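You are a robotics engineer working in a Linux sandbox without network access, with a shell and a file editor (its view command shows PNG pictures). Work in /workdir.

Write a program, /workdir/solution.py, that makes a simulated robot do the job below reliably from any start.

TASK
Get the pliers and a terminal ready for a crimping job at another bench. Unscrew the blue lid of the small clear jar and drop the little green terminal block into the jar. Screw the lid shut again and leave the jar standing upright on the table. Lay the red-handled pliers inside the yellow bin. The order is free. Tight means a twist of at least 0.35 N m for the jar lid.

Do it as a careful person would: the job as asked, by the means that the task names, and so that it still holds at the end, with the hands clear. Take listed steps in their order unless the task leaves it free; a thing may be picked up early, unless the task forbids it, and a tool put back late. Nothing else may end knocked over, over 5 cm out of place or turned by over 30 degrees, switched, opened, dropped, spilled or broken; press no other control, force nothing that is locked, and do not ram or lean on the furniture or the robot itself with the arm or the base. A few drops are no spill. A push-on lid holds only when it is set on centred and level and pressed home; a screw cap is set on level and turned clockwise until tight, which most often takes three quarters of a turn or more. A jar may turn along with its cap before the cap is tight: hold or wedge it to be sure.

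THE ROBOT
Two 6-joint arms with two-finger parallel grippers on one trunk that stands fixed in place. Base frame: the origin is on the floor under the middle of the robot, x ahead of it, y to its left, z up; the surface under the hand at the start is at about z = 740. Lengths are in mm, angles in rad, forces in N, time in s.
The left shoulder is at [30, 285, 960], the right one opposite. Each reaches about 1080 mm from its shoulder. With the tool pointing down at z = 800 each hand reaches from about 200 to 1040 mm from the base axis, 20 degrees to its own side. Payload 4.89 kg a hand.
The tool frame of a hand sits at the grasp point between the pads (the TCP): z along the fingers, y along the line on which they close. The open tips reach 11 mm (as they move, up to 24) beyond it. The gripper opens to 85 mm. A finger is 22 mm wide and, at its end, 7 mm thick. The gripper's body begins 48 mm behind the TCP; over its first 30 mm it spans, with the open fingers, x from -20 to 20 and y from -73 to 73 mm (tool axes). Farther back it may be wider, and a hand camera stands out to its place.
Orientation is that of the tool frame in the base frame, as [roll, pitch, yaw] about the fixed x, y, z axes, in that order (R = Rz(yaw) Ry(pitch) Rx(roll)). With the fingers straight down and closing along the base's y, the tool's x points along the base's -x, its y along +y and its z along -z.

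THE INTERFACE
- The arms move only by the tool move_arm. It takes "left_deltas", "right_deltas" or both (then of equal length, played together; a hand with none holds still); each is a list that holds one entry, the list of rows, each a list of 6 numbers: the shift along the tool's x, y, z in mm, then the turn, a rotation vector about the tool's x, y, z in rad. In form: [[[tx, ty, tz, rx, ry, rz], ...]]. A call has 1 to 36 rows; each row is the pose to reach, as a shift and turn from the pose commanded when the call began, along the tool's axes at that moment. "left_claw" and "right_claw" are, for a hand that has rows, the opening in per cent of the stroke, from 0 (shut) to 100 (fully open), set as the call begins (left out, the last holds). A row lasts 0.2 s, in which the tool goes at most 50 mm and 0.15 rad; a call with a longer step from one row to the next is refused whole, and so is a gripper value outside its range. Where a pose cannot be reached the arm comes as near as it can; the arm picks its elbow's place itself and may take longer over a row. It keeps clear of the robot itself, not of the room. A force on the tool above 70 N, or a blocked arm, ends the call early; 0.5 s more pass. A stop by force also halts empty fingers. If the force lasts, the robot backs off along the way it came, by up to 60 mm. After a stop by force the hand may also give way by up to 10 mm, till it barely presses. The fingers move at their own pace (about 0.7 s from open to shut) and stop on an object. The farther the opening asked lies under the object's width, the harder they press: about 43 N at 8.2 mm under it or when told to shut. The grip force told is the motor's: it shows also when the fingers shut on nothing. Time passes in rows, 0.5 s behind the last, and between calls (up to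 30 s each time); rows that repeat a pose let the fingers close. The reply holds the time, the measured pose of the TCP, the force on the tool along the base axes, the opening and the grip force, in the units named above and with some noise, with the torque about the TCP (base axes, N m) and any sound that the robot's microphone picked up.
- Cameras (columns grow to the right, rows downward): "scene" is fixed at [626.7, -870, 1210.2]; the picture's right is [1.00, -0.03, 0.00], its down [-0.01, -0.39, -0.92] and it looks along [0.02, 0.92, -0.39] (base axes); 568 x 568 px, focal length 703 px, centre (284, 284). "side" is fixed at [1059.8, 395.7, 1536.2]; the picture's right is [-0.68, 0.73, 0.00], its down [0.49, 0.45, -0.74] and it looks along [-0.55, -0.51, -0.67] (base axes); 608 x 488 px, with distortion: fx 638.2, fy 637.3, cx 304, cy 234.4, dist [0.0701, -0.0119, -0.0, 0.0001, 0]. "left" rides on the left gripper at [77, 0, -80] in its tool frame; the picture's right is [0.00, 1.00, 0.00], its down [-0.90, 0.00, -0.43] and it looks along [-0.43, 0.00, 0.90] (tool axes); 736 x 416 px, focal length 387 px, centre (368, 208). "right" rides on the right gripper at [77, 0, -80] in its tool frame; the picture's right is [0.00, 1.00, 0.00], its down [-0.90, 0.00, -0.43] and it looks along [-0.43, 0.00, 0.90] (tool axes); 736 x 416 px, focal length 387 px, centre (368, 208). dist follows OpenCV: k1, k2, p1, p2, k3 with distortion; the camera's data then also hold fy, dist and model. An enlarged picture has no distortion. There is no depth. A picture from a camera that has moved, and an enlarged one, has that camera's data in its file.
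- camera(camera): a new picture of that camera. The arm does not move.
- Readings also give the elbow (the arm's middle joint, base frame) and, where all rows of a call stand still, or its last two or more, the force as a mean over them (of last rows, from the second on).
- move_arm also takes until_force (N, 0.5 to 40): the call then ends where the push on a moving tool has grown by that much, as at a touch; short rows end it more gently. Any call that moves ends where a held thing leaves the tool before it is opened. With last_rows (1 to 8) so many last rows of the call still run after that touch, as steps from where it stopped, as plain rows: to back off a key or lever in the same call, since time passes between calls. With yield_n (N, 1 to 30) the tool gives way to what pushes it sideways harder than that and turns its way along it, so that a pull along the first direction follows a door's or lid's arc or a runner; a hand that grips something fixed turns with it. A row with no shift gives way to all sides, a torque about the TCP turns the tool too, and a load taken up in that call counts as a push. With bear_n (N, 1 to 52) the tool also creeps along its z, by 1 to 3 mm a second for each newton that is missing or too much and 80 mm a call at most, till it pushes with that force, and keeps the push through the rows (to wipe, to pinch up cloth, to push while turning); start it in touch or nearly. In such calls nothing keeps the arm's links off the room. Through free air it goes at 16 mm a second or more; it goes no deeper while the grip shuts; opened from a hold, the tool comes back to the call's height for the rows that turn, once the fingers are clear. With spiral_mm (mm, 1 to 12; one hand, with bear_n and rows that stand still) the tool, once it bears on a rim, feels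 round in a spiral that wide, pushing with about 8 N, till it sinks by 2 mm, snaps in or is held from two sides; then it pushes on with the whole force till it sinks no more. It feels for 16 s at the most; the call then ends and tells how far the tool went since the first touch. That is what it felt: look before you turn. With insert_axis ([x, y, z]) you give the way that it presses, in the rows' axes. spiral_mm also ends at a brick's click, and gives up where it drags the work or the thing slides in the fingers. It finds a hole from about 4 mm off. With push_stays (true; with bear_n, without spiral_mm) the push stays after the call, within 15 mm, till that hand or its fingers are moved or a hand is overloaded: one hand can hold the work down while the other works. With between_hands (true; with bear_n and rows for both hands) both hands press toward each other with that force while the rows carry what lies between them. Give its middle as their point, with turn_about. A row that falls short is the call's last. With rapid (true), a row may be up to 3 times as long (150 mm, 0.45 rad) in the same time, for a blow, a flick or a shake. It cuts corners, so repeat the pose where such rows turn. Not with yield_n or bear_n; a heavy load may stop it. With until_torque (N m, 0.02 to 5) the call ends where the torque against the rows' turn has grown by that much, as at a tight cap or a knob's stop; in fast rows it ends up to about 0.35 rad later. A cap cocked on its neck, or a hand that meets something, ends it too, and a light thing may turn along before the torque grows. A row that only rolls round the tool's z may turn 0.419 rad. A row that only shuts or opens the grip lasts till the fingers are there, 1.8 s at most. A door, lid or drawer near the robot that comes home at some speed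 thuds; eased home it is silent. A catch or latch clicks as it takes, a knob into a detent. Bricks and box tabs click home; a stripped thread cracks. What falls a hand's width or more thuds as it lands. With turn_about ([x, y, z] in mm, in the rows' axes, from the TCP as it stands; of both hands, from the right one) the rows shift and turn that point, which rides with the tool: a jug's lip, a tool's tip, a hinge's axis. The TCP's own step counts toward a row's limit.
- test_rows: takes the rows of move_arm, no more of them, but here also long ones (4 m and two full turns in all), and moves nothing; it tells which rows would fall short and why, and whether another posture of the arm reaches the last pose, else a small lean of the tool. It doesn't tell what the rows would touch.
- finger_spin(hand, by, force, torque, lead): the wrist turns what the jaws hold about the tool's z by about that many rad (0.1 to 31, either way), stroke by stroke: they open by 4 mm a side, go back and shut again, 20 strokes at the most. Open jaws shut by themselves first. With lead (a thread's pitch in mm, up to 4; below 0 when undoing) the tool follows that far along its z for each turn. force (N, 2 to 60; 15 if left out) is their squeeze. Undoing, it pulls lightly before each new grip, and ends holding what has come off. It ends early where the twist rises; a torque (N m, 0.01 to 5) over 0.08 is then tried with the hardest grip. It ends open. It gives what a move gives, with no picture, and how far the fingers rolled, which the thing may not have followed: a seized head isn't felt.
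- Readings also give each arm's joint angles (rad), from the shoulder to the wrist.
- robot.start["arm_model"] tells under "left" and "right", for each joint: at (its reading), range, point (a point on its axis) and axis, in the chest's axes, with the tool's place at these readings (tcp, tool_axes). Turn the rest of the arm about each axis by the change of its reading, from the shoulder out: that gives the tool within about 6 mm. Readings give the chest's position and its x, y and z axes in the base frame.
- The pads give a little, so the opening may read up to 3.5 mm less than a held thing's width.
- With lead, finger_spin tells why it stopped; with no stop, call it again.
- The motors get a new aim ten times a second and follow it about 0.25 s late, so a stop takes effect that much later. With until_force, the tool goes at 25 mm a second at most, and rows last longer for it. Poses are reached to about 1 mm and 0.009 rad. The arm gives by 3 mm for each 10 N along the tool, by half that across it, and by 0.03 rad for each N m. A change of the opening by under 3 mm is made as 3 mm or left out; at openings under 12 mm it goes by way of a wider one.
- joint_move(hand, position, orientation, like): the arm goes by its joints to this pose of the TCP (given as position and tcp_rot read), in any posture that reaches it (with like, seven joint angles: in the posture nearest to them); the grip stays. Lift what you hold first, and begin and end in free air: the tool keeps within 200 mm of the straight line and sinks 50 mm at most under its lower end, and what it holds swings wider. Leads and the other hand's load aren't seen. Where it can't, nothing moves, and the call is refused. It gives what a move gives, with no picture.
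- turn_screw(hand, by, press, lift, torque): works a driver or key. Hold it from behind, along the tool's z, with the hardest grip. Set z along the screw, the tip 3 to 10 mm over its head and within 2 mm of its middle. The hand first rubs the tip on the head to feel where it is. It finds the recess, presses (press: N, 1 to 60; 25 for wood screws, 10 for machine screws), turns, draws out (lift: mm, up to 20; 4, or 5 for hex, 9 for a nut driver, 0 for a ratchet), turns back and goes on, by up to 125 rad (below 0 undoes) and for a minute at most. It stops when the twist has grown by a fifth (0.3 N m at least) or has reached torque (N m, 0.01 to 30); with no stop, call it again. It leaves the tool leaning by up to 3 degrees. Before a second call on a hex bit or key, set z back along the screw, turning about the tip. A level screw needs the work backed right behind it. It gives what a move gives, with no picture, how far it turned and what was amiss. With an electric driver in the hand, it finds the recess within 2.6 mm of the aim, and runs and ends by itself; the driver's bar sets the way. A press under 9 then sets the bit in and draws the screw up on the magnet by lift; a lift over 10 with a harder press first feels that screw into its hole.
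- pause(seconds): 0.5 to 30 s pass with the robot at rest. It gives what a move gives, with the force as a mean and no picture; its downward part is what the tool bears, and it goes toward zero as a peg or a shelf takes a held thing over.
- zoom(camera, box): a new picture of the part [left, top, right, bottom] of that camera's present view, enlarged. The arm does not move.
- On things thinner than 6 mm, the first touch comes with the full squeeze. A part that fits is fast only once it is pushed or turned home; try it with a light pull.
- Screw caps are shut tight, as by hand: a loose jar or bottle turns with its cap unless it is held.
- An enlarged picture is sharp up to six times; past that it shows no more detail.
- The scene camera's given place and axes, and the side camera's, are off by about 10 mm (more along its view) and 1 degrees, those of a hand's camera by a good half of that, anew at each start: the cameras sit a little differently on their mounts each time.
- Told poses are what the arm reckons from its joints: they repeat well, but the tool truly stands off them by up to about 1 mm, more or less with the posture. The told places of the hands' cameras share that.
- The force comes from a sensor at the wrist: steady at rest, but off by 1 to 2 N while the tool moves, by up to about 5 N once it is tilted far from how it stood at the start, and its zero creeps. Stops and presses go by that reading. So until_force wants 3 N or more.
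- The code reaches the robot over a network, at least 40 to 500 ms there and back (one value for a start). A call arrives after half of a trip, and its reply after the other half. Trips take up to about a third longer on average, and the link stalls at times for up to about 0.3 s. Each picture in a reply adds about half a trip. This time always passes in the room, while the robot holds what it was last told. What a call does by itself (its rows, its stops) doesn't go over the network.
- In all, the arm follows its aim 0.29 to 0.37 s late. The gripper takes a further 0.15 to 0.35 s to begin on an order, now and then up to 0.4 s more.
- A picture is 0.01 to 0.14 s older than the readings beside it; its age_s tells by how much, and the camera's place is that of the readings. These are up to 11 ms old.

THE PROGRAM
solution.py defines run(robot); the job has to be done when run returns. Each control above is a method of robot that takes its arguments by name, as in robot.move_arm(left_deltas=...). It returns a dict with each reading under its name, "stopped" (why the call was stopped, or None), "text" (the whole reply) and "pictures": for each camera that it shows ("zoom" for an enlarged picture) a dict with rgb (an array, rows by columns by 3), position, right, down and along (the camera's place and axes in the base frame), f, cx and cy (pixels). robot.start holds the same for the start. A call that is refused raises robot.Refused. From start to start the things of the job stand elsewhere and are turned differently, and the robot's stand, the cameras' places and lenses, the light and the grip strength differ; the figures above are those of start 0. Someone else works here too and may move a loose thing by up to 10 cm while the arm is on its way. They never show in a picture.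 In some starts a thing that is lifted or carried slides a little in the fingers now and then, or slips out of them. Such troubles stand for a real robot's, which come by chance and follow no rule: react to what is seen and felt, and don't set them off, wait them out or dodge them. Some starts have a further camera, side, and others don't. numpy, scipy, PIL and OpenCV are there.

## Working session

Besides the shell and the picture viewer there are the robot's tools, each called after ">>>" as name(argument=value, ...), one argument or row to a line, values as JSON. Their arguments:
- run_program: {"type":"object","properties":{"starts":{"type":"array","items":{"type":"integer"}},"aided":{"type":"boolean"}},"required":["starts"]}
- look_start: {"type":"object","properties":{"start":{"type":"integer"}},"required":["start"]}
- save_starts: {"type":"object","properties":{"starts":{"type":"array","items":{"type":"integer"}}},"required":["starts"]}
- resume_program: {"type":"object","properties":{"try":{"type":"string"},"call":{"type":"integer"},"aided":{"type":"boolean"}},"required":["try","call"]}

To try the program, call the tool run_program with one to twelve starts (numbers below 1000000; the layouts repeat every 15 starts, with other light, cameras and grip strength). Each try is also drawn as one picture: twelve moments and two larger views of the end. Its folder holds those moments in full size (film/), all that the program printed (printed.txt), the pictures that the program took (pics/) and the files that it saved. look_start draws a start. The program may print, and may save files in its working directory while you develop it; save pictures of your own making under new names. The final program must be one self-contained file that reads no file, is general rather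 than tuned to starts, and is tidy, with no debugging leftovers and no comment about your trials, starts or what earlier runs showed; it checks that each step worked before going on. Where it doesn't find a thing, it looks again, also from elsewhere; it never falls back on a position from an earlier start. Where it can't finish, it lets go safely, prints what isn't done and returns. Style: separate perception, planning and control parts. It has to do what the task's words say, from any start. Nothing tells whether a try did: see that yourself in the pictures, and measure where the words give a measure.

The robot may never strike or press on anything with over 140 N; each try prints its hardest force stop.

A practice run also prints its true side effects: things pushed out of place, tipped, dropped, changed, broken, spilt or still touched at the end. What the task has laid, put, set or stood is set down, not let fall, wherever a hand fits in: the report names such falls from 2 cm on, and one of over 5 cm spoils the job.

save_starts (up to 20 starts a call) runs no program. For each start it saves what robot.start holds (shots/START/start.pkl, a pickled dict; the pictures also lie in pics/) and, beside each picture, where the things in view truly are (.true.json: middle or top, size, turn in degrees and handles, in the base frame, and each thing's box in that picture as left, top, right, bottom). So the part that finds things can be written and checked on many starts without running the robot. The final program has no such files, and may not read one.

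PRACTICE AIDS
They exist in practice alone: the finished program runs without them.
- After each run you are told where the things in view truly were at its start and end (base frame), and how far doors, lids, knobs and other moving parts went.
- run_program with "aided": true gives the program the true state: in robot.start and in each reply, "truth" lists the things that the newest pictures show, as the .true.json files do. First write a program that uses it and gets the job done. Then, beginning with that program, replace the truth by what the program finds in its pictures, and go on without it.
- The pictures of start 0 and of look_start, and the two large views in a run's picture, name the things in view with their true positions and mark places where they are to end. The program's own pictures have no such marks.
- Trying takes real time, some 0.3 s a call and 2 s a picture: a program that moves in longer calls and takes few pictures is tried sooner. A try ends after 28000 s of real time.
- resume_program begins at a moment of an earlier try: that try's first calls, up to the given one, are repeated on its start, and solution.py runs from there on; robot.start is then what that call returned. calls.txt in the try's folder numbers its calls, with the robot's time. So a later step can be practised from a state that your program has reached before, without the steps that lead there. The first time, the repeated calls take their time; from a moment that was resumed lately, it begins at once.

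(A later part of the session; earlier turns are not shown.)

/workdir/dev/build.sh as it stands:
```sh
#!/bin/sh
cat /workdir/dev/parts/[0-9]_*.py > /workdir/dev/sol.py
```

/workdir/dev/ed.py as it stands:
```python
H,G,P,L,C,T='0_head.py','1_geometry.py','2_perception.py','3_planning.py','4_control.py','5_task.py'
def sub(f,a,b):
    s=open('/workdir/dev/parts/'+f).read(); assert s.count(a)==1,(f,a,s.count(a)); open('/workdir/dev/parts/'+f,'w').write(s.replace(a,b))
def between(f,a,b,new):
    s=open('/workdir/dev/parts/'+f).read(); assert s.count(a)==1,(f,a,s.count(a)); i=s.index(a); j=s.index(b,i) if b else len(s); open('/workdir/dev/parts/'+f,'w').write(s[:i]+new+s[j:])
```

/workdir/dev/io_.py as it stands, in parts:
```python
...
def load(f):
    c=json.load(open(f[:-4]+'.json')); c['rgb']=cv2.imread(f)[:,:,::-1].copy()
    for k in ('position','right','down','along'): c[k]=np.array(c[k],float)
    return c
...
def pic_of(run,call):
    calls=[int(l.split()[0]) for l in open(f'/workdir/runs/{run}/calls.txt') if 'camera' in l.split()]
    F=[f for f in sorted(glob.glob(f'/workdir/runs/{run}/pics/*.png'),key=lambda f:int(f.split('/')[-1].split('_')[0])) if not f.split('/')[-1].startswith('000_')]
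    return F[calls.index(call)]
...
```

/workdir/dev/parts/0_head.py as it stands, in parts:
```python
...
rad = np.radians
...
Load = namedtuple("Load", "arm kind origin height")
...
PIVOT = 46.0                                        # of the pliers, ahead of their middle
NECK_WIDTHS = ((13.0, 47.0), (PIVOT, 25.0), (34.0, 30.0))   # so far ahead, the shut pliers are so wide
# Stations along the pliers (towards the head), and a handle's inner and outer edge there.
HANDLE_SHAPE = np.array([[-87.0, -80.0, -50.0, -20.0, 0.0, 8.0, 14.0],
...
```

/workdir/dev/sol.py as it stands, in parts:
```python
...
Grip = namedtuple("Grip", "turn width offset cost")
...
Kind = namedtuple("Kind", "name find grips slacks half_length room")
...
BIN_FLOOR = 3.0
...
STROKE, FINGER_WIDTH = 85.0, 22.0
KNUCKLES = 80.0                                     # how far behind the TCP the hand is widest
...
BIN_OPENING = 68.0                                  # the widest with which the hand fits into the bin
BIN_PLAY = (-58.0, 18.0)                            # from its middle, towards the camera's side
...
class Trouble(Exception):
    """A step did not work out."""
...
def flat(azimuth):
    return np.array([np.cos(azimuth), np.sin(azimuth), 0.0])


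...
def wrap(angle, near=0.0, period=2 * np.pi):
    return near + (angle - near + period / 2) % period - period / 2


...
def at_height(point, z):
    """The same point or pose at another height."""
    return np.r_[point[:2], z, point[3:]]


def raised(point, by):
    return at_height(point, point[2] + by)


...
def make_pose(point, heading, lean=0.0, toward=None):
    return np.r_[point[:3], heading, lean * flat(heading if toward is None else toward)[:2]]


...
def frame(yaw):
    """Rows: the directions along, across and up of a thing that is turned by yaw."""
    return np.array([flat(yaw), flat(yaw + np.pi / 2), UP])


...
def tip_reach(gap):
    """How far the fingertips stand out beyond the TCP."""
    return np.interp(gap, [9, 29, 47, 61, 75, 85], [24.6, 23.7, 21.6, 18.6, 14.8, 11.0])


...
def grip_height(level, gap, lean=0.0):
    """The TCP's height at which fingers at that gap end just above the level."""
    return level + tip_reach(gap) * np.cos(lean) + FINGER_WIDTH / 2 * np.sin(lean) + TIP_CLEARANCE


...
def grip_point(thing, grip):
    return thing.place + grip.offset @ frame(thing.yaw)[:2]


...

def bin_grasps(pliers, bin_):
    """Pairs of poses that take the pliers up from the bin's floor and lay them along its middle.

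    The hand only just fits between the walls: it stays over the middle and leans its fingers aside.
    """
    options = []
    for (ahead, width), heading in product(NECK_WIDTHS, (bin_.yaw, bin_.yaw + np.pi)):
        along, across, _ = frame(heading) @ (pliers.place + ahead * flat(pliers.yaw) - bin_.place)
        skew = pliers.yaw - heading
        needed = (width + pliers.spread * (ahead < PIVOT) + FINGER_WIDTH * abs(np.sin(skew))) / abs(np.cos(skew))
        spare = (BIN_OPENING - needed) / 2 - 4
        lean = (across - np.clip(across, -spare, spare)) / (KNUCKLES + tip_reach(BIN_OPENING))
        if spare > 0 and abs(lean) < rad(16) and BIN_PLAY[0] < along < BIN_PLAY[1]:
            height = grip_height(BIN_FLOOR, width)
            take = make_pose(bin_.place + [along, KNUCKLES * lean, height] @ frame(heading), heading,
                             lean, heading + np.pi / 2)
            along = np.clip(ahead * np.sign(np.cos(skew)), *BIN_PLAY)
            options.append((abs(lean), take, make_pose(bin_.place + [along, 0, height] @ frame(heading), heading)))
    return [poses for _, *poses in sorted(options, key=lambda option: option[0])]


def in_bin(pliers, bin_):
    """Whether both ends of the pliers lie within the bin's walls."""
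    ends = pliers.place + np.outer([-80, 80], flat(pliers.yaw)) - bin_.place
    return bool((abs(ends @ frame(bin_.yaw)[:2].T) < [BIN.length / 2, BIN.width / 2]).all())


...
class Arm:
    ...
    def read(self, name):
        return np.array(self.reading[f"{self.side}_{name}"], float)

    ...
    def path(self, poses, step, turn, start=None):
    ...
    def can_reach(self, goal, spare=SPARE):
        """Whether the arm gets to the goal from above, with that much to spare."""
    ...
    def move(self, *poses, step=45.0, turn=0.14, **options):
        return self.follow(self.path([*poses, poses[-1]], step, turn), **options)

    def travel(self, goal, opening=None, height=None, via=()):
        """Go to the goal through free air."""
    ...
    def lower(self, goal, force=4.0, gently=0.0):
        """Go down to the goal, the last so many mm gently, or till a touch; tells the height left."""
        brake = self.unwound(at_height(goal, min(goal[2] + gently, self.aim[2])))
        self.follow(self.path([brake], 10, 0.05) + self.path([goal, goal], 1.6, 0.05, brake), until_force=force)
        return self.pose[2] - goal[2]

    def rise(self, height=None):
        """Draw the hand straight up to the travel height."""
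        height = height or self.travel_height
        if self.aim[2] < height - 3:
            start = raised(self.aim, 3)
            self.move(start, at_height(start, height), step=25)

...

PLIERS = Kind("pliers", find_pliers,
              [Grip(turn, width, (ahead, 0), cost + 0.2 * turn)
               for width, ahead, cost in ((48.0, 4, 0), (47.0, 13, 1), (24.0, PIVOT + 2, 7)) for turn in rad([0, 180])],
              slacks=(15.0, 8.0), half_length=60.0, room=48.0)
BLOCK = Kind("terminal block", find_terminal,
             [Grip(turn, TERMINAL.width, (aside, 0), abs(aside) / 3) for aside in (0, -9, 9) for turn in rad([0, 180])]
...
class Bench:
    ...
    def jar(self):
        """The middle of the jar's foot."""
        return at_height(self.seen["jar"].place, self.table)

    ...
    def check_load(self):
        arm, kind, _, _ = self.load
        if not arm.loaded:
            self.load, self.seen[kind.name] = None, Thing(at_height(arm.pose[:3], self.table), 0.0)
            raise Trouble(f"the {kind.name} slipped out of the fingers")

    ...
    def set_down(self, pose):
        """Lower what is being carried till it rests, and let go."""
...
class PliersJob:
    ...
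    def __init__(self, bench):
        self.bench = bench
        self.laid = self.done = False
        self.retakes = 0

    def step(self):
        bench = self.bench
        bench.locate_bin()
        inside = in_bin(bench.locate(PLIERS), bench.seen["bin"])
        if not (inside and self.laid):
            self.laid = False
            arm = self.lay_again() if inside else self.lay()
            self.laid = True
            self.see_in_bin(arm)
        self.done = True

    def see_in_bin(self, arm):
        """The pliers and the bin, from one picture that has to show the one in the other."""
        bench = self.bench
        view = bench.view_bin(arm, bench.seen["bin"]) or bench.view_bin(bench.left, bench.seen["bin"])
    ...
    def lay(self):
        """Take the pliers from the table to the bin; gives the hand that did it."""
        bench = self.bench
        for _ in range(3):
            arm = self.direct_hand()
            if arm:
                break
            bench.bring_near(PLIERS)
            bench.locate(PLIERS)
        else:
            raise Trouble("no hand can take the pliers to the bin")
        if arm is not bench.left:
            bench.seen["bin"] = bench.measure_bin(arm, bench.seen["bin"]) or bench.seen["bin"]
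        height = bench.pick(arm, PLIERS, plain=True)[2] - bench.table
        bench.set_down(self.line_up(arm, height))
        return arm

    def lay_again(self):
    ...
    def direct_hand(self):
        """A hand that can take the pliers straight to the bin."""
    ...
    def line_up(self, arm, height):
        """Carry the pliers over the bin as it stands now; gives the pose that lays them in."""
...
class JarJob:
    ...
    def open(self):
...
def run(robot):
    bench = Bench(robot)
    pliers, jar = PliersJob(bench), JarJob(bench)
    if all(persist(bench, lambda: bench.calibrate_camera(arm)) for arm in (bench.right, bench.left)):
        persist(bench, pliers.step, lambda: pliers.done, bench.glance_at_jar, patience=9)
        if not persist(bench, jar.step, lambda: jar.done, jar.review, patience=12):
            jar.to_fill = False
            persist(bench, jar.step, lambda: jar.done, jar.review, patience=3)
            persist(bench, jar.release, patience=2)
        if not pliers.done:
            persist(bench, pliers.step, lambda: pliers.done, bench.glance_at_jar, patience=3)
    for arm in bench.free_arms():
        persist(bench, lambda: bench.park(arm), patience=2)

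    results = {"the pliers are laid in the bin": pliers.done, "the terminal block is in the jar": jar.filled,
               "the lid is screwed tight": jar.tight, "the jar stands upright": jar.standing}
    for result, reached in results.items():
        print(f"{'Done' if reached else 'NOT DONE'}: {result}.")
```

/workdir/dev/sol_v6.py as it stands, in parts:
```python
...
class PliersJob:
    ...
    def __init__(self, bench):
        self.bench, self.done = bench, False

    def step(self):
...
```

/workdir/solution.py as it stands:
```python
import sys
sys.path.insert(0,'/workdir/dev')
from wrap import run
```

View /workdir/dev/a.png

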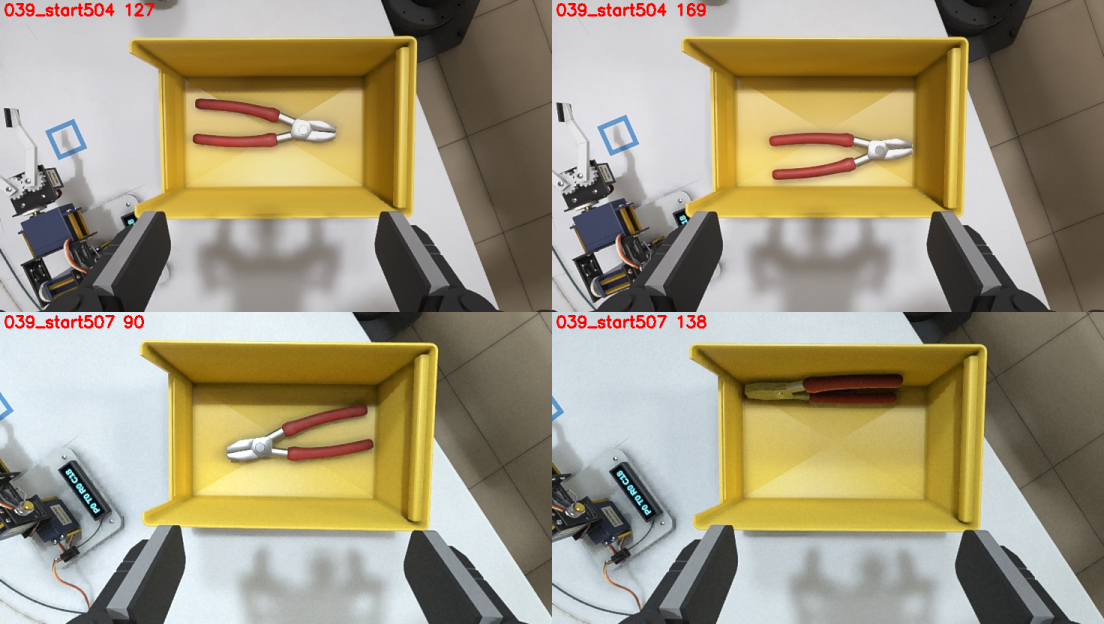

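```bash
cd /workdir/dev; cat > e.py <<'E'
from ed import *
sub(H,'''NECK_WIDTHS = ((13.0, 47.0), (PIVOT, 25.0), (34.0, 30.0))   # so far ahead, the shut pliers are so wide
''','''# So far ahead of their middle, the shut pliers are so wide for the fingers.
NECK_WIDTHS = ((13.0, 47.0), (PIVOT, 25.0), (37.0, 30.0), (28.0, 38.0))
''')
sub(L,'abs(lean) < rad(16)','abs(lean) < rad(19)')
E
python3 e.py && ./build.sh; mv fault.py fault_bin.py
```

```text
(no output)
```

>>> resume_program(
  try="037_start519",
  call=145,
  aided=true,
)

```text
start 519: the program crashed; ended at 206 s after 0 calls; force stops 0; side effects: pliers was dropped, not set down; pliers was let fall 16 cm into its place; picture: runs/040_start519/film.png
truly, at the start (base frame, mm): parts jar middle [700.0, 50.0, 775.0], turned -90.0 degrees; terminal block middle [896.0, -20.0, 745.0], turned 106.0 degrees; pliers middle [894.0, -113.0, 748.0], turned -3.0 degrees; parts bin middle [650.0, 274.0, 802.0], turned 68.0 degrees; claw turntable middle [891.0, 335.0, 815.0], turned to -0.0 degrees (shut -75.0, open 75.0); claw boom middle [886.0, 288.0, 826.0], turned to -0.0 degrees (shut -25.0, open 50.0); jar lid middle [700.0, 50.0, 807.0], turned -90.0 degrees; claw wrist middle [889.0, 235.0, 815.0], turned to 0.0 degrees (shut -75.0, open 75.0); claw finger middle [875.0, 196.0, 828.0], turned to 17.5 degrees (shut 0.0, open 35.0); servo lead rig plug middle [916.0, 387.0, 762.0], turned -90.0 degrees; servo claw rig middle [895.0, 335.0, 765.0], turned -90.0 degrees; claw thumb middle [915.0, 196.0, 828.0], turned to 17.5 degrees (shut 0.0, open 35.0); stripboard middle [775.0, -195.0, 748.0], turned -84.0 degrees; claw knob middle [833.0, 644.0, 769.0], turned to 0.0 degrees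 (shut -150.0, open 150.0); tilt knob middle [813.0, 669.0, 769.0], turned to -50.0 degrees (shut -150.0, open 150.0)
truly, at the end (base frame, mm): parts jar middle [700.0, 50.0, 775.0], turned -90.0 degrees; terminal block middle [896.0, -20.0, 745.0], turned 106.0 degrees; pliers middle [645.0, 284.0, 752.0], turned 145.0 degrees; parts bin middle [650.0, 273.0, 802.0], turned 68.0 degrees; claw boom middle [886.0, 288.0, 826.0], turned to -0.0 degrees (shut -25.0, open 50.0); claw finger middle [875.0, 196.0, 828.0], turned to 17.5 degrees (shut 0.0, open 35.0); jar lid middle [700.0, 50.0, 807.0], turned -90.0 degrees; claw wrist middle [889.0, 235.0, 815.0], turned to 0.0 degrees (shut -75.0, open 75.0); claw turntable middle [891.0, 335.0, 815.0], turned to -0.0 degrees (shut -75.0, open 75.0); claw thumb middle [915.0, 196.0, 828.0], turned to 17.5 degrees (shut 0.0, open 35.0); servo claw rig middle [895.0, 335.0, 765.0], turned -90.0 degrees; servo lead rig plug middle [916.0, 387.0, 762.0], turned -90.0 degrees; test cube middle [950.0, 65.0, 748.0], turned -78.0 degrees; green test lead middle [1031.0, 340.0, 763.0]; claw knob middle [833.0, 644.0, 769.0], turned to 0.0 degrees (shut -150.0, open 150.0); small bolt middle [967.0, 7.0, 747.0], turned 70.0 degrees
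truly, parts that move: claw turntable turns from -75 (shut) to 75 (open) degrees: -0 at the start, -0 to -0 on the way, -0 at the end; claw boom turns from -25 (shut) to 50 (open) degrees: -0 at the start, -0 to -0 on the way, -0 at the end; claw wrist turns from -75 (shut) to 75 (open) degrees: 0 at the start, 0 to 0 on the way, 0 at the end; claw finger turns from 0 (shut) to 35 (open) degrees: 17.5 at the start, 17.5 to 17.5 on the way, 17.5 at the end; claw thumb turns from 0 (shut) to 35 (open) degrees: 17.5 at the start, 17.5 to 17.5 on the way, 17.5 at the end; claw knob turns from -150 (shut) to 150 (open) degrees: 0 at the start, 0 to 0 on the way, 0 at the end; tilt knob turns from -150 (shut) to 150 (open) degrees: -50 at the start, -50 to -50 on the way, -50 at the end
Traceback (most recent call last):
  File "/workdir/dev/wrap.py", line 45, in run
    try: sol.run(Spy(robot,log))
         ~~~~~~~^^^^^^^^^^^^^^^^
  File "/workdir/dev/sol.py", line 1550, in run
    bench = Bench(robot)
  File "/workdir/dev/sol.py", line 866, in __init__
    self.left, self.right = Arm(robot, "left"), Arm(robot, "right")
                            ~~~^^^^^^^^^^^^^^^
  File "/workdir/dev/sol.py", line 693, in __init__
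    self.tint, self.mount = tint_of(robot.start["pictures"][side]), np.zeros(6)
                                    ~~~~~~~~~~~~~~~~~~~~~~~^^^^^^
KeyError: 'left'
```

```bash
cd /workdir/dev; cat > fault.py <<'E'
import io_
def install(sol,robot,pr):
    robot.start.setdefault('pictures',{})
    for h in ('left','right'): robot.start['pictures'][h]=io_.load(f'/workdir/runs/037_start519/pics/000_{h}.png')
    if 'arm_model' not in robot.start:
        import pickle; robot.start['arm_model']=pickle.load(open('/workdir/shots/9/start.pkl','rb'))['arm_model']
E
ls ../shots | head -20 | tr '\n' ' '
```

```text
0 1 10 1000 1001 1002 1003 1004 1005 1006 1007 1008 1009 1010 1011 1012 1013 1014 1015 1016 
```

>>> resume_program(
  try="037_start519",
  call=145,
  aided=true,
)

```text
start 519: the program ran to its end; ended at 816 s after 401 calls; force stops 0; side effects: pliers was dropped, not set down; pliers was let fall 16 cm into its place; picture: runs/041_start519/film.png
truly, at the start (base frame, mm): parts jar middle [700.0, 50.0, 775.0], turned -90.0 degrees; terminal block middle [896.0, -20.0, 745.0], turned 106.0 degrees; pliers middle [894.0, -113.0, 748.0], turned -3.0 degrees; parts bin middle [650.0, 274.0, 802.0], turned 68.0 degrees; claw turntable middle [891.0, 335.0, 815.0], turned to -0.0 degrees (shut -75.0, open 75.0); claw boom middle [886.0, 288.0, 826.0], turned to -0.0 degrees (shut -25.0, open 50.0); jar lid middle [700.0, 50.0, 807.0], turned -90.0 degrees; claw wrist middle [889.0, 235.0, 815.0], turned to 0.0 degrees (shut -75.0, open 75.0); claw finger middle [875.0, 196.0, 828.0], turned to 17.5 degrees (shut 0.0, open 35.0); servo lead rig plug middle [916.0, 387.0, 762.0], turned -90.0 degrees; servo claw rig middle [895.0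, 335.0, 765.0], turned -90.0 degrees; claw thumb middle [915.0, 196.0, 828.0], turned to 17.5 degrees (shut 0.0, open 35.0); stripboard middle [775.0, -195.0, 748.0], turned -84.0 degrees; claw knob middle [833.0, 644.0, 769.0], turned to 0.0 degrees (shut -150.0, open 150.0); tilt knob middle [813.0, 669.0, 769.0], turned to -50.0 degrees (shut -150.0, open 150.0)
truly, at the end (base frame, mm): parts jar middle [700.0, 49.0, 775.0], turned -92.0 degrees; terminal block middle [699.0, 50.0, 749.0], turned 147.0 degrees; pliers middle [645.0, 284.0, 752.0], turned 145.0 degrees; parts bin middle [650.0, 273.0, 802.0], turned 68.0 degrees
truly, parts that move: claw turntable turns from -75 (shut) to 75 (open) degrees: -0 at the start, -0 to -0 on the way, -0 at the end; claw boom turns from -25 (shut) to 50 (open) degrees: -0 at the start, -0 to -0 on the way, -0 at the end; claw wrist turns from -75 (shut) to 75 (open) degrees: 0 at the start, 0 to 0 on the way, 0 at the end; claw finger turns from 0 (shut) to 35 (open) degrees: 17.5 at the start, 17.5 to 17.5 on the way, 17.5 at the end; claw thumb turns from 0 (shut) to 35 (open) degrees: 17.5 at the start, 17.5 to 17.5 on the way, 17.5 at the end; claw knob turns from -150 (shut) to 150 (open) degrees: 0 at the start, 0 to 0 on the way, 0 at the end; tilt knob turns from -150 (shut) to 150 (open) degrees: -50 at the start, -50 to -50 on the way, -50 at the end; tester slider slides from 0 (shut) to 10 (open) mm: -0 at the start, -0 to -0 on the way, -0 at the end
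Trouble: the hand cannot get at the pliers that have fallen into the bin.
Trouble: the hand cannot get at the pliers that have fallen into the bin.
Trouble: the hand cannot get at the pliers that have fallen into the bin.
Trouble: the hand cannot get at the pliers that have fallen into the bin.
Trouble: the hand cannot get at the pliers that have fallen into the bin.
Trouble: the hand cannot get at the pliers that have fallen into the bin.
Trouble: the hand cannot get at the pliers that have fallen into the bin.
Trouble: the hand cannot get at the pliers that have fallen into the bin.
Trouble: the hand cannot get at the pliers that have fallen into the bin.
The lid bears a twist of 0.57 N m.
Trouble: the hand cannot get at the pliers that have fallen into the bin.
Trouble: the hand cannot get at the pliers that have fallen into the bin.
Trouble: the hand cannot get at the pliers that have fallen into the bin.
NOT DONE: the pliers are laid in the bin.
Done: the terminal block is in the jar.
Done: the lid is screwed tight.
Done: the jar stands upright.
```

```bash
cd /workdir; grep -B12 -m1 "cannot get at" runs/041_start519/log.txt | cut -c1-210
```

```text
72 glimpses>look_at>travel  left {'left_claw': 100.0} t=301.4 [634.8, 242.8, 1035.6] h=162.7 l=21.8 F=[0.8, 1.3, -1.2] T=[-0.19, 0.17, 0.08] gap=85.1 
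73 glimpses>look_at>look camera left {'camera': 'left'} 
      = find_pliers Thing(place=([638.66, 279.23, 738.89]), yaw=np.float64(2.5150252066900745), spread=np.float64(0.5454669209312668))
74 look_at>first_reached>can_reach test_rows left  every row is in reach
75 confirm>look_at>travel  left {'left_claw': 100.0} t=306.4 [691.5, 267.3, 935.4] h=166.5 l=22.2 F=[-0.2, 1.2, 0.5] T=[-0.19, -0.04, 0.05] gap=85.1 
76 confirm>look_at>look camera left {'camera': 'left'} 
      = find_pliers Thing(place=([637.82, 279.06, 738.89]), yaw=np.float64(2.5203052342146215), spread=np.float64(0.6606594816900736))
77 look_at>first_reached>can_reach test_rows left  every row is in reach
78 view_bin>look_at>travel  left {'left_claw': 100.0} t=313.0 [669.1, 320.2, 999.9] h=-112.5 l=22.2 F=[0.5, 0.5, 0.0] T=[-0.08, 0.08, -0.02] gap=85.1 
79 view_bin>look_at>look camera left {'camera': 'left'} 
      = find_bin Thing(place=([649.83, 273.  , 738.89]), yaw=np.float64(-0.3919339191511312), spread=0.0)
      = find_pliers Thing(place=([638.71, 278.51, 741.89]), yaw=np.float64(2.5183666635400375), spread=np.float64(0.44910723403346214))
  >>> Trouble: the hand cannot get at the pliers that have fallen into the bin.
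```

```bash
cd /workdir/dev; cat > e.py <<'E'
from ed import *
between(L,'''    The hand only just fits between the walls''','''def in_bin(''','''    The hand only just fits between the walls: it stays near the middle and leans its fingers out.
    """
    options = []
    for (ahead, width), heading in product(NECK_WIDTHS, (bin_.yaw, bin_.yaw + np.pi)):
        along, across, _ = frame(heading) @ (pliers.place + ahead * flat(pliers.yaw) - bin_.place)
        skew = pliers.yaw - heading
        needed = (width + pliers.spread * (ahead < PIVOT) + FINGER_WIDTH * abs(np.sin(skew))) / abs(np.cos(skew))
        spare = (BIN_OPENING - needed) / 2 - 4
        pitch = (along - np.clip(along, *BIN_PLAY)) / KNUCKLES
        roll = (across - np.clip(across, -spare, spare)) / (KNUCKLES + tip_reach(BIN_OPENING))
        if spare > 0 and np.hypot(pitch, roll) < rad(19):
            middle = raised(bin_.place + along * flat(heading), grip_height(BIN_FLOOR, width, abs(pitch)))
            lay, aside = make_pose(middle, heading, pitch), roll * flat(heading + np.pi / 2)
            options.append((abs(roll) + abs(pitch) / 2, lay + np.r_[KNUCKLES * aside, 0, aside[:2]], lay))
    return [poses for _, *poses in sorted(options, key=lambda option: option[0])]


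''')
between(T,'''        arm.lower(raised(take, -15), gently=30)''','''            raise Trouble("the fingers met something on their way down into the bin")''','''        if arm.lower(raised(take, -15), gently=30) > 14 + BIN_OPENING / 2 * np.linalg.norm((take - lay)[4:]):
''')
E
python3 e.py && ./build.sh; awk 'length>120' sol.py; grep -n "def lay_again" -A 24 sol.py
```

```text
1232:    def lay_again(self):
1233-        """Take up pliers that have fallen into the bin, and lay them down properly."""
1234-        bench, arm = self.bench, self.bench.left
1235-        options = [poses for poses in bin_grasps(*self.see_in_bin(arm)) if arm.can_reach(poses[0])]
1236-        if not options:
1237-            raise Trouble("the hand cannot get at the pliers that have fallen into the bin")
1238-        take, lay = options[self.retakes % len(options)]
1239-        self.retakes += 1
1240-        arm.travel(at_height(take, arm.travel_height), BIN_OPENING)
1241-        if arm.lower(raised(take, -15), gently=30) > 14 + BIN_OPENING / 2 * np.linalg.norm((take - lay)[4:]):
1242-            raise Trouble("the fingers met something on their way down into the bin")
1243-        arm.move(at_height(arm.aim, max(take[2], arm.aim[2])))
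1244-        arm.grip(0)
1245-        if not arm.loaded:
1246-            raise Trouble("the grip missed the pliers in the bin")
1247-        bench.load = Load(arm, PLIERS, lay, lay[2] + 25)
1248-        arm.move(raised(arm.aim, 12), raised(lay, 25), step=6, turn=0.05)
1249-        bench.set_down(lay)
1250-        return arm
1251-
1252-    def direct_hand(self):
1253-        """A hand that can take the pliers straight to the bin."""
1254-        bench = self.bench
1255-        for arm in bench.free_arms():
1256-            if bench.choose_grasp(arm, PLIERS, plain=True):
```

>>> resume_program(
  try="037_start519",
  call=145,
  aided=true,
)

```text
start 519: the program ran to its end; ended at 612 s after 265 calls; force stops 0; side effects: pliers was dropped, not set down; pliers was let fall 15 cm into its place; picture: runs/042_start519/film.png
truly, at the start (base frame, mm): parts jar middle [700.0, 50.0, 775.0], turned -90.0 degrees; terminal block middle [896.0, -20.0, 745.0], turned 106.0 degrees; pliers middle [894.0, -113.0, 748.0], turned -3.0 degrees; parts bin middle [650.0, 274.0, 802.0], turned 68.0 degrees; claw turntable middle [891.0, 335.0, 815.0], turned to -0.0 degrees (shut -75.0, open 75.0); claw boom middle [886.0, 288.0, 826.0], turned to -0.0 degrees (shut -25.0, open 50.0); jar lid middle [700.0, 50.0, 807.0], turned -90.0 degrees; claw wrist middle [889.0, 235.0, 815.0], turned to 0.0 degrees (shut -75.0, open 75.0); claw finger middle [875.0, 196.0, 828.0], turned to 17.5 degrees (shut 0.0, open 35.0); servo lead rig plug middle [916.0, 387.0, 762.0], turned -90.0 degrees; servo claw rig middle [895.0, 335.0, 765.0], turned -90.0 degrees; claw thumb middle [915.0, 196.0, 828.0], turned to 17.5 degrees (shut 0.0, open 35.0);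 stripboard middle [775.0, -195.0, 748.0], turned -84.0 degrees; claw knob middle [833.0, 644.0, 769.0], turned to 0.0 degrees (shut -150.0, open 150.0); tilt knob middle [813.0, 669.0, 769.0], turned to -50.0 degrees (shut -150.0, open 150.0)
truly, at the end (base frame, mm): parts jar middle [701.0, 49.0, 775.0], turned -92.0 degrees; terminal block middle [700.0, 50.0, 749.0], turned 146.0 degrees; pliers middle [644.0, 283.0, 752.0], turned 144.0 degrees; parts bin middle [651.0, 273.0, 802.0], turned 68.0 degrees
truly, parts that move: claw turntable turns from -75 (shut) to 75 (open) degrees: -0 at the start, -0 to -0 on the way, -0 at the end; claw boom turns from -25 (shut) to 50 (open) degrees: -0 at the start, -0 to -0 on the way, -0 at the end; claw wrist turns from -75 (shut) to 75 (open) degrees: 0 at the start, 0 to 0 on the way, 0 at the end; claw finger turns from 0 (shut) to 35 (open) degrees: 17.5 at the start, 17.5 to 17.5 on the way, 17.5 at the end; claw thumb turns from 0 (shut) to 35 (open) degrees: 17.5 at the start, 17.5 to 17.5 on the way, 17.5 at the end; claw knob turns from -150 (shut) to 150 (open) degrees: 0 at the start, 0 to 0 on the way, 0 at the end; tilt knob turns from -150 (shut) to 150 (open) degrees: -50 at the start, -50 to -50 on the way, -50 at the end; tester slider slides from 0 (shut) to 10 (open) mm: -0 at the start, -0 to -0 on the way, -0 at the end
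The lid bears a twist of 0.59 N m.
Done: the pliers are laid in the bin.
Done: the terminal block is in the jar.
Done: the lid is screwed tight.
Done: the jar stands upright.
```

```bash
cd /workdir; grep -v test_rows runs/042_start519/log.txt | grep -A1 -E "lay_again" | cut -c1-200 | head -30; echo; grep -A14 -m1 "pliers slipped" runs/035_start418/log.txt | head -0; grep -B8 -m1 "pliers slipped" runs/012_start20/log.txt | cut -c1-260
```

```text
82 step>lay_again>travel  left {'left_claw': 80.0} t=319.8 [626.6, 283.5, 928.5] h=157.5 l=5.1 F=[0.6, 0.8, -0.9] T=[-0.13, 0.1, 0.02] gap=68.4 
83 step>lay_again>lower  left {'until_force': 4.0} t=329.4 [627.0, 283.7, 761.1] h=157.5 l=5.1 F=[0.9, 0.4, 0.4] T=[-0.08, 0.1, 0.03] gap=68.4 stopped in row 31 (left hand): the force on the tool chan
84 step>lay_again  left  t=330.4 [626.9, 283.7, 765.5] h=157.5 l=5.1 F=[0.4, 0.5, -0.6] T=[-0.08, 0.07, 0.01] gap=68.4 
85 step>lay_again>grip  left {'left_claw': 0.0} t=332.7 [626.8, 283.5, 766.0] h=157.5 l=5.1 F=[0.6, 0.7, -0.2] T=[-0.13, 0.09, 0.0] gap=49.3 
        * pliers [645.0, 283.0, 752.0] 144.0 1
--
86 step>lay_again  left  t=334.8 [626.0, 282.3, 791.0] h=157.4 l=5.1 F=[0.8, 1.2, -2.0] T=[-0.16, 0.17, 0.01] gap=49.3 
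        * pliers [644.0, 282.0, 777.0] 144.0 1
87 lay_again>set_down>lower  left {'until_force': 4.0} t=337.9 [626.4, 282.8, 766.2] h=157.4 l=5.1 F=[0.4, 0.3, -2.4] T=[-0.03, 0.12, 0.02] gap=49.3 stopped in row 12 (left hand): the force on the too
        * pliers [644.0, 283.0, 752.0] 144.0 1
88 lay_again>set_down>grip  left {'left_claw': 70.94117647058823} t=339.4 [626.4, 282.8, 766.3] h=157.4 l=5.1 F=[0.5, 0.3, -0.1] T=[-0.07, 0.1, 0.02] gap=60.7 
89 lay_again>set_down>rise  left  t=341.8 [626.3, 282.8, 928.7] h=157.4 l=5.1 F=[0.1, 0.9, -0.5] T=[-0.13, 0.02, 0.02] gap=60.7 
91 view_bin>look_at>travel  left {'left_claw': 100.0} t=345.9 [669.5, 320.1, 999.2] h=-112.5 l=22.1 F=[-0.3, -0.3, 0.1] T=[0.03, -0.04, 0.0] gap=85.1 

88 hover>choose_grasp>can_reach test_rows right  every row is in reach
89 pick>hover>command  right  t=131.7 [815.2, -220.3, 816.8] h=-94.0 l=0.2 F=[-0.2, 0.6, 0.7] T=[-0.07, -0.03, -0.01] gap=64.5 
90 pick>lower>command  right {'until_force': 4.0} t=135.9 [815.1, -220.5, 758.7] h=-94.1 l=0.1 F=[-0.3, 0.9, 1.3] T=[-0.14, 0.0, -0.02] gap=64.5 stopped in row 14 (right hand): the force on the tool changed by as much as was asked; the commanded pose now lies 
91 step>pick>command  right  t=137.1 [815.0, -220.1, 763.2] h=-94.0 l=0.1 F=[0.2, 0.4, 0.2] T=[-0.05, 0.02, -0.04] gap=64.5 
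92 pick>grip>command  right {'right_claw': 0.0} t=139.3 [815.0, -220.1, 763.5] h=-94.0 l=0.1 F=[0.0, 0.3, 0.3] T=[-0.03, -0.03, -0.04] gap=49.2 
93 pick>rise>command  right  t=141.9 [815.0, -220.1, 930.9] h=-94.0 l=0.1 F=[-0.4, 0.2, -2.1] T=[-0.05, -0.04, -0.02] gap=49.2 
94 line_up>first_reached>can_reach test_rows right  every row is in reach
95 carry>travel>command  right  t=143.4 [733.2, -70.2, 930.7] h=-73.7 l=0.1 F=[0.0, 0.5, 0.3] T=[-0.06, 0.01, -0.02] gap=0.0 heard: thud stopped in row 5 (right hand): the held thing left the tool; the commanded pose is now the measured one
  >>> Trouble: the pliers slipped out of the fingers.
```

```bash
cd /workdir/dev; cat > e.py <<'E'
from ed import *
sub(T,'''        bench.load = Load(arm, PLIERS, lay, lay[2] + 25)
        arm.move(raised(arm.aim, 12), raised(lay, 25), step=6, turn=0.05)
''','''        bench.load = Load(arm, PLIERS, lay, arm.travel_height)
        arm.move(raised(arm.aim, 12), raised(lay, 25), step=6, turn=0.05)
        arm.rise()
        bench.check_load()
''')
sub(T,'"""Take up pliers that have fallen into the bin, and lay them down properly."""','"""Take pliers that have fallen into the bin out again, and lay them in properly."""')
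E
python3 e.py && ./build.sh
```

```text
(no output)
```

>>> resume_program(
  try="037_start519",
  call=145,
  aided=true,
)

```text
start 519: the program ran to its end; ended at 1331 s after 716 calls; force stops 0; side effects: none; picture: runs/043_start519/film.png
truly, at the start (base frame, mm): parts jar middle [700.0, 50.0, 775.0], turned -90.0 degrees; terminal block middle [896.0, -20.0, 745.0], turned 106.0 degrees; pliers middle [894.0, -113.0, 748.0], turned -3.0 degrees; parts bin middle [650.0, 274.0, 802.0], turned 68.0 degrees; claw turntable middle [891.0, 335.0, 815.0], turned to -0.0 degrees (shut -75.0, open 75.0); claw boom middle [886.0, 288.0, 826.0], turned to -0.0 degrees (shut -25.0, open 50.0); jar lid middle [700.0, 50.0, 807.0], turned -90.0 degrees; claw wrist middle [889.0, 235.0, 815.0], turned to 0.0 degrees (shut -75.0, open 75.0); claw finger middle [875.0, 196.0, 828.0], turned to 17.5 degrees (shut 0.0, open 35.0); servo lead rig plug middle [916.0, 387.0, 762.0], turned -90.0 degrees; servo claw rig middle [895.0, 335.0, 765.0], turned -90.0 degrees; claw thumb middle [915.0, 196.0, 828.0], turned to 17.5 degrees (shut 0.0, open 35.0); stripboard middle [775.0, -195.0, 748.0], turned -84.0 degrees; claw knob middle [833.0, 644.0, 769.0], turned to 0.0 degrees (shut -150.0, open 150.0); tilt knob middle [813.0, 669.0, 769.0], turned to -50.0 degrees (shut -150.0, open 150.0)
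truly, at the end (base frame, mm): parts jar middle [701.0, 49.0, 775.0], turned -92.0 degrees; terminal block middle [700.0, 50.0, 749.0], turned -33.0 degrees; pliers middle [589.0, 307.0, 813.0], turned 158.0 degrees; parts bin middle [649.0, 275.0, 802.0], turned 67.0 degrees
truly, parts that move: claw turntable turns from -75 (shut) to 75 (open) degrees: -0 at the start, -0 to -0 on the way, -0 at the end; claw boom turns from -25 (shut) to 50 (open) degrees: -0 at the start, -0 to -0 on the way, -0 at the end; claw wrist turns from -75 (shut) to 75 (open) degrees: 0 at the start, 0 to 0 on the way, 0 at the end; claw finger turns from 0 (shut) to 35 (open) degrees: 17.5 at the start, 17.5 to 17.5 on the way, 17.5 at the end; claw thumb turns from 0 (shut) to 35 (open) degrees: 17.5 at the start, 17.5 to 17.5 on the way, 17.5 at the end; claw knob turns from -150 (shut) to 150 (open) degrees: 0 at the start, 0 to 0 on the way, 0 at the end; tilt knob turns from -150 (shut) to 150 (open) degrees: -50 at the start, -50 to -50 on the way, -50 at the end; tester slider slides from 0 (shut) to 10 (open) mm: -0 at the start, -0 to -0 on the way, -0 at the end
Trouble: the pliers slipped out of the fingers.
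Trouble: something is in the way of the pliers.
Trouble: no picture shows the pliers.
Trouble: no picture shows the pliers.
Trouble: neither hand can get at the pliers.
The lid bears a twist of 0.58 N m.
Trouble: the hand met something above the pliers.
Trouble: no picture shows the pliers.
NOT DONE: the pliers are laid in the bin.
Done: the terminal block is in the jar.
Done: the lid is screwed tight.
Done: the jar stands upright.
```

```bash
cd /workdir; grep -v test_rows runs/043_start519/log.txt | awk '/lay_again/{c=1} c' | grep -vE "look_at|find_bin" | cut -c1-235 | head -42; python3 - <<'E'
import cv2,numpy as np,sys
sys.path.insert(0,'dev'); import io_
r='043_start519'; tiles=[]
L=open(f'runs/{r}/log.txt').read().split('>>>')
for part in L[1:3]:
    cs=[int(l.split()[0]) for l in part.split('\n') if ' camera ' in l]
    for c in cs[1:3]:
        try: f=io_.pic_of(r,c)
        except ValueError: f=io_.pic_of(r,c+145)
        im=cv2.imread(f); cv2.putText(im,f'{c}',(5,20),0,0.7,(0,0,255),2); tiles.append(cv2.resize(im,None,fx=0.7,fy=0.7,interpolation=cv2.INTER_AREA))
cv2.imwrite('dev/a.png',np.vstack([np.hstack(tiles[i:i+2]) for i in range(0,len(tiles),2)]))
E
head -2 runs/043_start519/calls.txt; ls runs/043_start519/pics | head -3
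```

```text
82 step>lay_again>travel  left {'left_claw': 80.0} t=317.1 [626.3, 282.6, 928.9] h=157.7 l=4.9 F=[-0.2, 1.2, 0.5] T=[-0.17, -0.01, 0.01] gap=68.4 
83 step>lay_again>lower  left {'until_force': 4.0} t=326.6 [627.4, 283.0, 761.0] h=157.7 l=4.9 F=[0.8, 1.0, 1.6] T=[-0.17, 0.09, 0.03] gap=68.4 stopped in row 30 (left hand): the force on the tool changed by as much as was asked; the c
84 step>lay_again  left  t=327.6 [627.3, 283.1, 765.4] h=157.7 l=5.0 F=[0.3, 0.8, -0.2] T=[-0.13, 0.05, 0.01] gap=68.4 
85 step>lay_again>grip  left {'left_claw': 0.0} t=329.9 [627.3, 283.2, 765.8] h=157.8 l=4.9 F=[-0.4, 0.6, 2.7] T=[-0.09, 0.04, 0.01] gap=49.3 
        * pliers [645.0, 283.0, 752.0] 144.0 1
86 step>lay_again  left  t=332.1 [626.6, 282.3, 790.1] h=157.8 l=5.1 F=[0.5, 0.8, -0.2] T=[-0.13, 0.08, 0.01] gap=29.9 stopped in row 7 (left hand): the held thing left the tool; the commanded pose is now the measured one
        * pliers [641.0, 284.0, 752.0] 144.0 1
        * parts bin [651.0, 273.0, 802.0] 68.0 0
87 step>lay_again>rise  left  t=334.4 [626.5, 282.5, 929.1] h=157.8 l=5.1 F=[-0.6, 0.9, 0.1] T=[-0.13, -0.07, -0.01] gap=0.0 
  >>> Trouble: the pliers slipped out of the fingers.
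88 clear_hands>grip  left {'left_claw': 16.470588235294116} t=335.9 [626.4, 282.5, 929.1] h=157.8 l=5.2 F=[-0.4, 1.2, 0.1] T=[-0.17, -0.05, 0.0] gap=14.1 
      = find_lid Thing(place=([699.51,  49.87, 813.38]), yaw=0.0, spread=0.0)
      = find_pliers Thing(place=([634.09, 278.85, 738.6 ]), yaw=np.float64(2.5137547426016154), spread=np.float64(0.40159685445084015))
      = find_pliers Thing(place=([634.31, 278.52, 741.6 ]), yaw=np.float64(2.5161849364596183), spread=np.float64(0.07871598341582443))
104 step>lay_again>travel  left {'left_claw': 80.0} t=360.2 [609.3, 289.5, 929.0] h=157.8 l=18.5 F=[0.7, 0.5, -0.9] T=[-0.07, 0.13, 0.05] gap=68.0 
105 step>lay_again>lower  left {'until_force': 4.0} t=369.6 [609.6, 289.8, 763.2] h=157.9 l=18.5 F=[0.5, 0.4, 0.1] T=[-0.09, 0.06, 0.04] gap=68.0 stopped in row 30 (left hand): the force on the tool changed by as much as was asked; the
106 step>lay_again  left  t=370.6 [609.4, 289.6, 767.5] h=157.8 l=18.5 F=[-0.1, 0.8, -0.4] T=[-0.11, 0.03, 0.02] gap=68.0 
107 step>lay_again>grip  left {'left_claw': 0.0} t=372.9 [609.1, 289.5, 769.0] h=157.8 l=18.3 F=[0.8, -0.5, 3.3] T=[-0.16, 0.08, -0.01] gap=34.3 
        * pliers [640.0, 281.0, 752.0] 149.0 1
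        * parts bin [651.0, 274.0, 802.0] 67.0 0
108 step>lay_again  left  t=375.0 [609.6, 289.1, 792.7] h=157.8 l=18.4 F=[0.7, 0.7, -2.0] T=[-0.11, 0.16, 0.03] gap=33.7 
        * pliers [641.0, 282.0, 769.0] 152.0 14
109 step>lay_again>rise  left  t=377.2 [609.0, 289.5, 928.6] h=157.7 l=18.3 F=[0.1, 1.3, -2.6] T=[-0.18, 0.07, 0.04] gap=24.4 
        * pliers [627.0, 291.0, 876.0] 160.0 80
110 lay_again>set_down>lower  left {'until_force': 4.0} t=380.1 [608.5, 289.6, 882.0] h=157.7 l=18.3 F=[0.5, 1.7, -2.8] T=[-0.23, 0.13, 0.1] gap=24.4 stopped in row 6 (left hand): the force on the tool changed by as much as was asked; 
        * pliers [627.0, 291.0, 830.0] 160.0 80
  >>> Trouble: something is in the way of the pliers.
111 clear_hands>rise  left  t=381.6 [609.2, 289.0, 928.5] h=157.7 l=18.3 F=[-0.3, 1.6, -2.6] T=[-0.19, 0.02, 0.05] gap=24.4 
        * pliers [627.0, 290.0, 876.0] 160.0 80
112 clear_hands>set_down>lower  left {'until_force': 4.0} t=384.4 [608.7, 289.3, 882.0] h=157.6 l=18.3 F=[-0.2, 0.6, -1.7] T=[-0.08, 0.02, 0.04] gap=24.4 stopped in row 6 (left hand): the force on the tool changed by as much as was ask
        * pliers [627.0, 291.0, 830.0] 161.0 80
113 clear_hands>lower  left {'until_force': 4.0} t=385.4 [608.9, 289.1, 882.1] h=157.7 l=18.3 F=[0.4, 1.6, -1.0] T=[-0.25, 0.05, 0.07] gap=24.4 stopped in row 1 (left hand): the force on the tool changed by as much as was asked; the co
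114 clear_hands>grip  left {'left_claw': 41.64705882352941} t=386.7 [609.0, 289.2, 882.1] h=157.7 l=18.3 F=[0.4, 2.0, 0.7] T=[-0.29, 0.03, 0.09] gap=35.6 
        * pliers [588.0, 307.0, 813.0] 158.0 52
        * parts bin [649.0, 275.0, 802.0] 67.0 0
115 clear_hands>rise  left  t=388.1 [609.0, 289.4, 928.9] h=157.7 l=18.3 F=[0.1, 0.6, -1.3] T=[-0.07, 0.06, 0.02] gap=35.6 
      = find_lid Thing(place=([699.54,  50.22, 813.52]), yaw=0.0, spread=0.0)
      = find_pliers Thing(place=([559.3 , 311.08, 738.6 ]), yaw=np.float64(2.7461187525103394), spread=np.float64(2.30442698216021))
      = find_pliers None
      = find_pliers Thing(place=([563.49, 308.63, 738.6 ]), yaw=np.float64(2.7528834656721646), spread=np.float64(2.0499016043646234))
      = find_pliers None
135 use>park>travel  left  t=416.2 [429.3, 538.7, 1100.7] h=-179.7 l=0.2 F=[0.6, 1.1, -0.5] T=[-0.15, 0.1, 0.01] gap=85.1 
1 2.6 s move_arm
2 2.7 s test_rows
179_right.json
179_right.png
183_right.json
```

```bash
cd /workdir/dev; cat > e.py <<'E'
from ed import *
sub(H,'''# So far ahead of their middle, the shut pliers are so wide for the fingers.
NECK_WIDTHS = ((13.0, 47.0), (PIVOT, 25.0), (37.0, 30.0), (28.0, 38.0))
''','')
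between(L,'''def bin_grasps(pliers, bin_):''','''def in_bin(''','''def bin_grasps(pliers, bin_, grips):
    """Pairs of poses that take the pliers up from the bin's floor and lay them along its middle.

    The hand only just fits between the walls: it stays near the middle and leans its fingers out.
    """
    options = []
    for grip in grips:
        heading = wrap(bin_.yaw, pliers.yaw + grip.turn, np.pi)
        along, across, _ = frame(heading) @ (grip_point(pliers, grip) - bin_.place)
        spare = (BIN_OPENING - (grip.width + pliers.spread) / abs(np.cos(pliers.yaw - heading))) / 2 - 5
        pitch = (along - np.clip(along, *BIN_PLAY)) / KNUCKLES
        roll = (across - np.clip(across, -spare, spare)) / (KNUCKLES + tip_reach(BIN_OPENING))
        if spare > -1 and abs(pitch) < rad(20) and abs(roll) < rad(13):
            middle = raised(bin_.place + along * flat(heading), grip_height(BIN_FLOOR, grip.width, abs(pitch)))
            lay, aside = make_pose(middle, heading, pitch), roll * flat(heading + np.pi / 2)
            options.append((abs(roll) + abs(pitch) / 2, lay + np.r_[KNUCKLES * aside, 0, aside[:2]], lay))
    return [poses for _, *poses in sorted(options, key=lambda option: option[0])]


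''')
between(T,'''PLIERS = Kind("pliers"''','''BLOCK = Kind(''','''HANDLE_GRIPS = [Grip(turn, width, (ahead, 0), cost + 0.2 * turn)
                for width, ahead, cost in ((48.0, 4, 0), (47.0, 13, 1)) for turn in rad([0, 180])]
PLIERS = Kind("pliers", find_pliers,
              HANDLE_GRIPS + [Grip(turn, 24.0, (PIVOT + 2, 0), 7 + 0.2 * turn) for turn in rad([0, 180])],
              slacks=(15.0, 8.0), half_length=60.0, room=48.0)
''')
sub(T,'''        self.retakes = 0
''','')
between(T,'''        options = [poses for poses in bin_grasps(''','''        arm.travel(at_height(take, arm.travel_height), BIN_OPENING)''','''        for take, lay in bin_grasps(*self.see_in_bin(arm), HANDLE_GRIPS):
            if arm.can_reach(take):
                break
        else:
            raise Trouble("the hand cannot get at the pliers that have fallen into the bin")
''')
sub(T,'''        if not arm.loaded:
            raise Trouble("the grip missed the pliers in the bin")''','''        if abs(arm.gap - HANDLE_GRIPS[0].width) > 6:
            raise Trouble("the grip missed the pliers in the bin")''')
E
python3 e.py && ./build.sh; awk 'length>120' sol.py; python3 - <<'E'
import sol, importlib.util
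s=importlib.util.spec_from_file_location('old','sol_v6.py'); old=importlib.util.module_from_spec(s); s.loader.exec_module(old)
print([tuple(g) for g in sol.PLIERS.grips]==[tuple(g) for g in old.PLIERS.grips])
E
```

```text
True
```

>>> resume_program(
  try="037_start519",
  call=145,
  aided=true,
)

```text
start 519: the program ran to its end; ended at 618 s after 266 calls; force stops 0; side effects: pliers was dropped, not set down; pliers was let fall 15 cm into its place; picture: runs/044_start519/film.png
truly, at the start (base frame, mm): parts jar middle [700.0, 50.0, 775.0], turned -90.0 degrees; terminal block middle [896.0, -20.0, 745.0], turned 106.0 degrees; pliers middle [894.0, -113.0, 748.0], turned -3.0 degrees; parts bin middle [650.0, 274.0, 802.0], turned 68.0 degrees; claw turntable middle [891.0, 335.0, 815.0], turned to -0.0 degrees (shut -75.0, open 75.0); claw boom middle [886.0, 288.0, 826.0], turned to -0.0 degrees (shut -25.0, open 50.0); jar lid middle [700.0, 50.0, 807.0], turned -90.0 degrees; claw wrist middle [889.0, 235.0, 815.0], turned to 0.0 degrees (shut -75.0, open 75.0); claw finger middle [875.0, 196.0, 828.0], turned to 17.5 degrees (shut 0.0, open 35.0); servo lead rig plug middle [916.0, 387.0, 762.0], turned -90.0 degrees; servo claw rig middle [895.0, 335.0, 765.0], turned -90.0 degrees; claw thumb middle [915.0, 196.0, 828.0], turned to 17.5 degrees (shut 0.0, open 35.0); stripboard middle [775.0, -195.0, 748.0], turned -84.0 degrees; claw knob middle [833.0, 644.0, 769.0], turned to 0.0 degrees (shut -150.0, open 150.0); tilt knob middle [813.0, 669.0, 769.0], turned to -50.0 degrees (shut -150.0, open 150.0)
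truly, at the end (base frame, mm): parts jar middle [701.0, 50.0, 775.0], turned -92.0 degrees; terminal block middle [700.0, 50.0, 749.0], turned 147.0 degrees; pliers middle [646.0, 283.0, 752.0], turned 149.0 degrees; parts bin middle [651.0, 273.0, 802.0], turned 68.0 degrees
truly, parts that move: claw turntable turns from -75 (shut) to 75 (open) degrees: -0 at the start, -0 to -0 on the way, -0 at the end; claw boom turns from -25 (shut) to 50 (open) degrees: -0 at the start, -0 to -0 on the way, -0 at the end; claw wrist turns from -75 (shut) to 75 (open) degrees: 0 at the start, 0 to 0 on the way, 0 at the end; claw finger turns from 0 (shut) to 35 (open) degrees: 17.5 at the start, 17.5 to 17.5 on the way, 17.5 at the end; claw thumb turns from 0 (shut) to 35 (open) degrees: 17.5 at the start, 17.5 to 17.5 on the way, 17.5 at the end; claw knob turns from -150 (shut) to 150 (open) degrees: 0 at the start, 0 to 0 on the way, 0 at the end; tilt knob turns from -150 (shut) to 150 (open) degrees: -50 at the start, -50 to -50 on the way, -50 at the end; tester slider slides from 0 (shut) to 10 (open) mm: -0 at the start, -0 to -0 on the way, -0 at the end
The lid bears a twist of 0.56 N m.
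Done: the pliers are laid in the bin.
Done: the terminal block is in the jar.
Done: the lid is screwed tight.
Done: the jar stands upright.
```

```bash
cd /workdir/dev; mv parts parts_relay; cp -r parts_v6 parts; rm -f fault.py; cat > e.py <<'E'
from ed import *
sub(T,'''        self.bench, self.done = bench, False
''','''        self.bench = bench
        self.done = False           # they are seen to lie in the bin
        self.laid = False           # they got there in the hand, and did not fall in
''')
sub(T,'''            self.done = True
            return
        for _ in range(3):
            arm = self.direct_hand()''','''            self.done = True
            return
        self.laid = False
        for _ in range(3):
            arm = self.direct_hand()''')
sub(T,'''        bench.set_down(self.line_up(arm, height))
''','''        bench.set_down(self.line_up(arm, height))
        self.laid = True
''')
between(T,'''    results = {''','''    for result, reached''','''    results = {"the pliers lie in the bin": pliers.done, "the pliers were laid in, not let fall": pliers.laid,
               "the terminal block is in the jar": jar.filled, "the lid is screwed tight": jar.tight,
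               "the jar stands upright": jar.standing}
''')
E
python3 e.py && ./build.sh; awk 'length>120' sol.py; diff sol_v6.py sol.py; cp sol.py sol_v7.py; cp sol.py ../solution.py; cd ..; python3 -c "import solution"
```

```text
1166c1166,1168
<         self.bench, self.done = bench, False
---
>         self.bench = bench
>         self.done = False           # they are seen to lie in the bin
>         self.laid = False           # they got there in the hand, and did not fall in
1173a1176
>         self.laid = False
1185a1189
>         self.laid = True
1500,1501c1504,1506
<     results = {"the pliers lie in the bin": pliers.done, "the terminal block is in the jar": jar.filled,
<                "the lid is screwed tight": jar.tight, "the jar stands upright": jar.standing}
---
>     results = {"the pliers lie in the bin": pliers.done, "the pliers were laid in, not let fall": pliers.laid,
>                "the terminal block is in the jar": jar.filled, "the lid is screwed tight": jar.tight,
>                "the jar stands upright": jar.standing}
```

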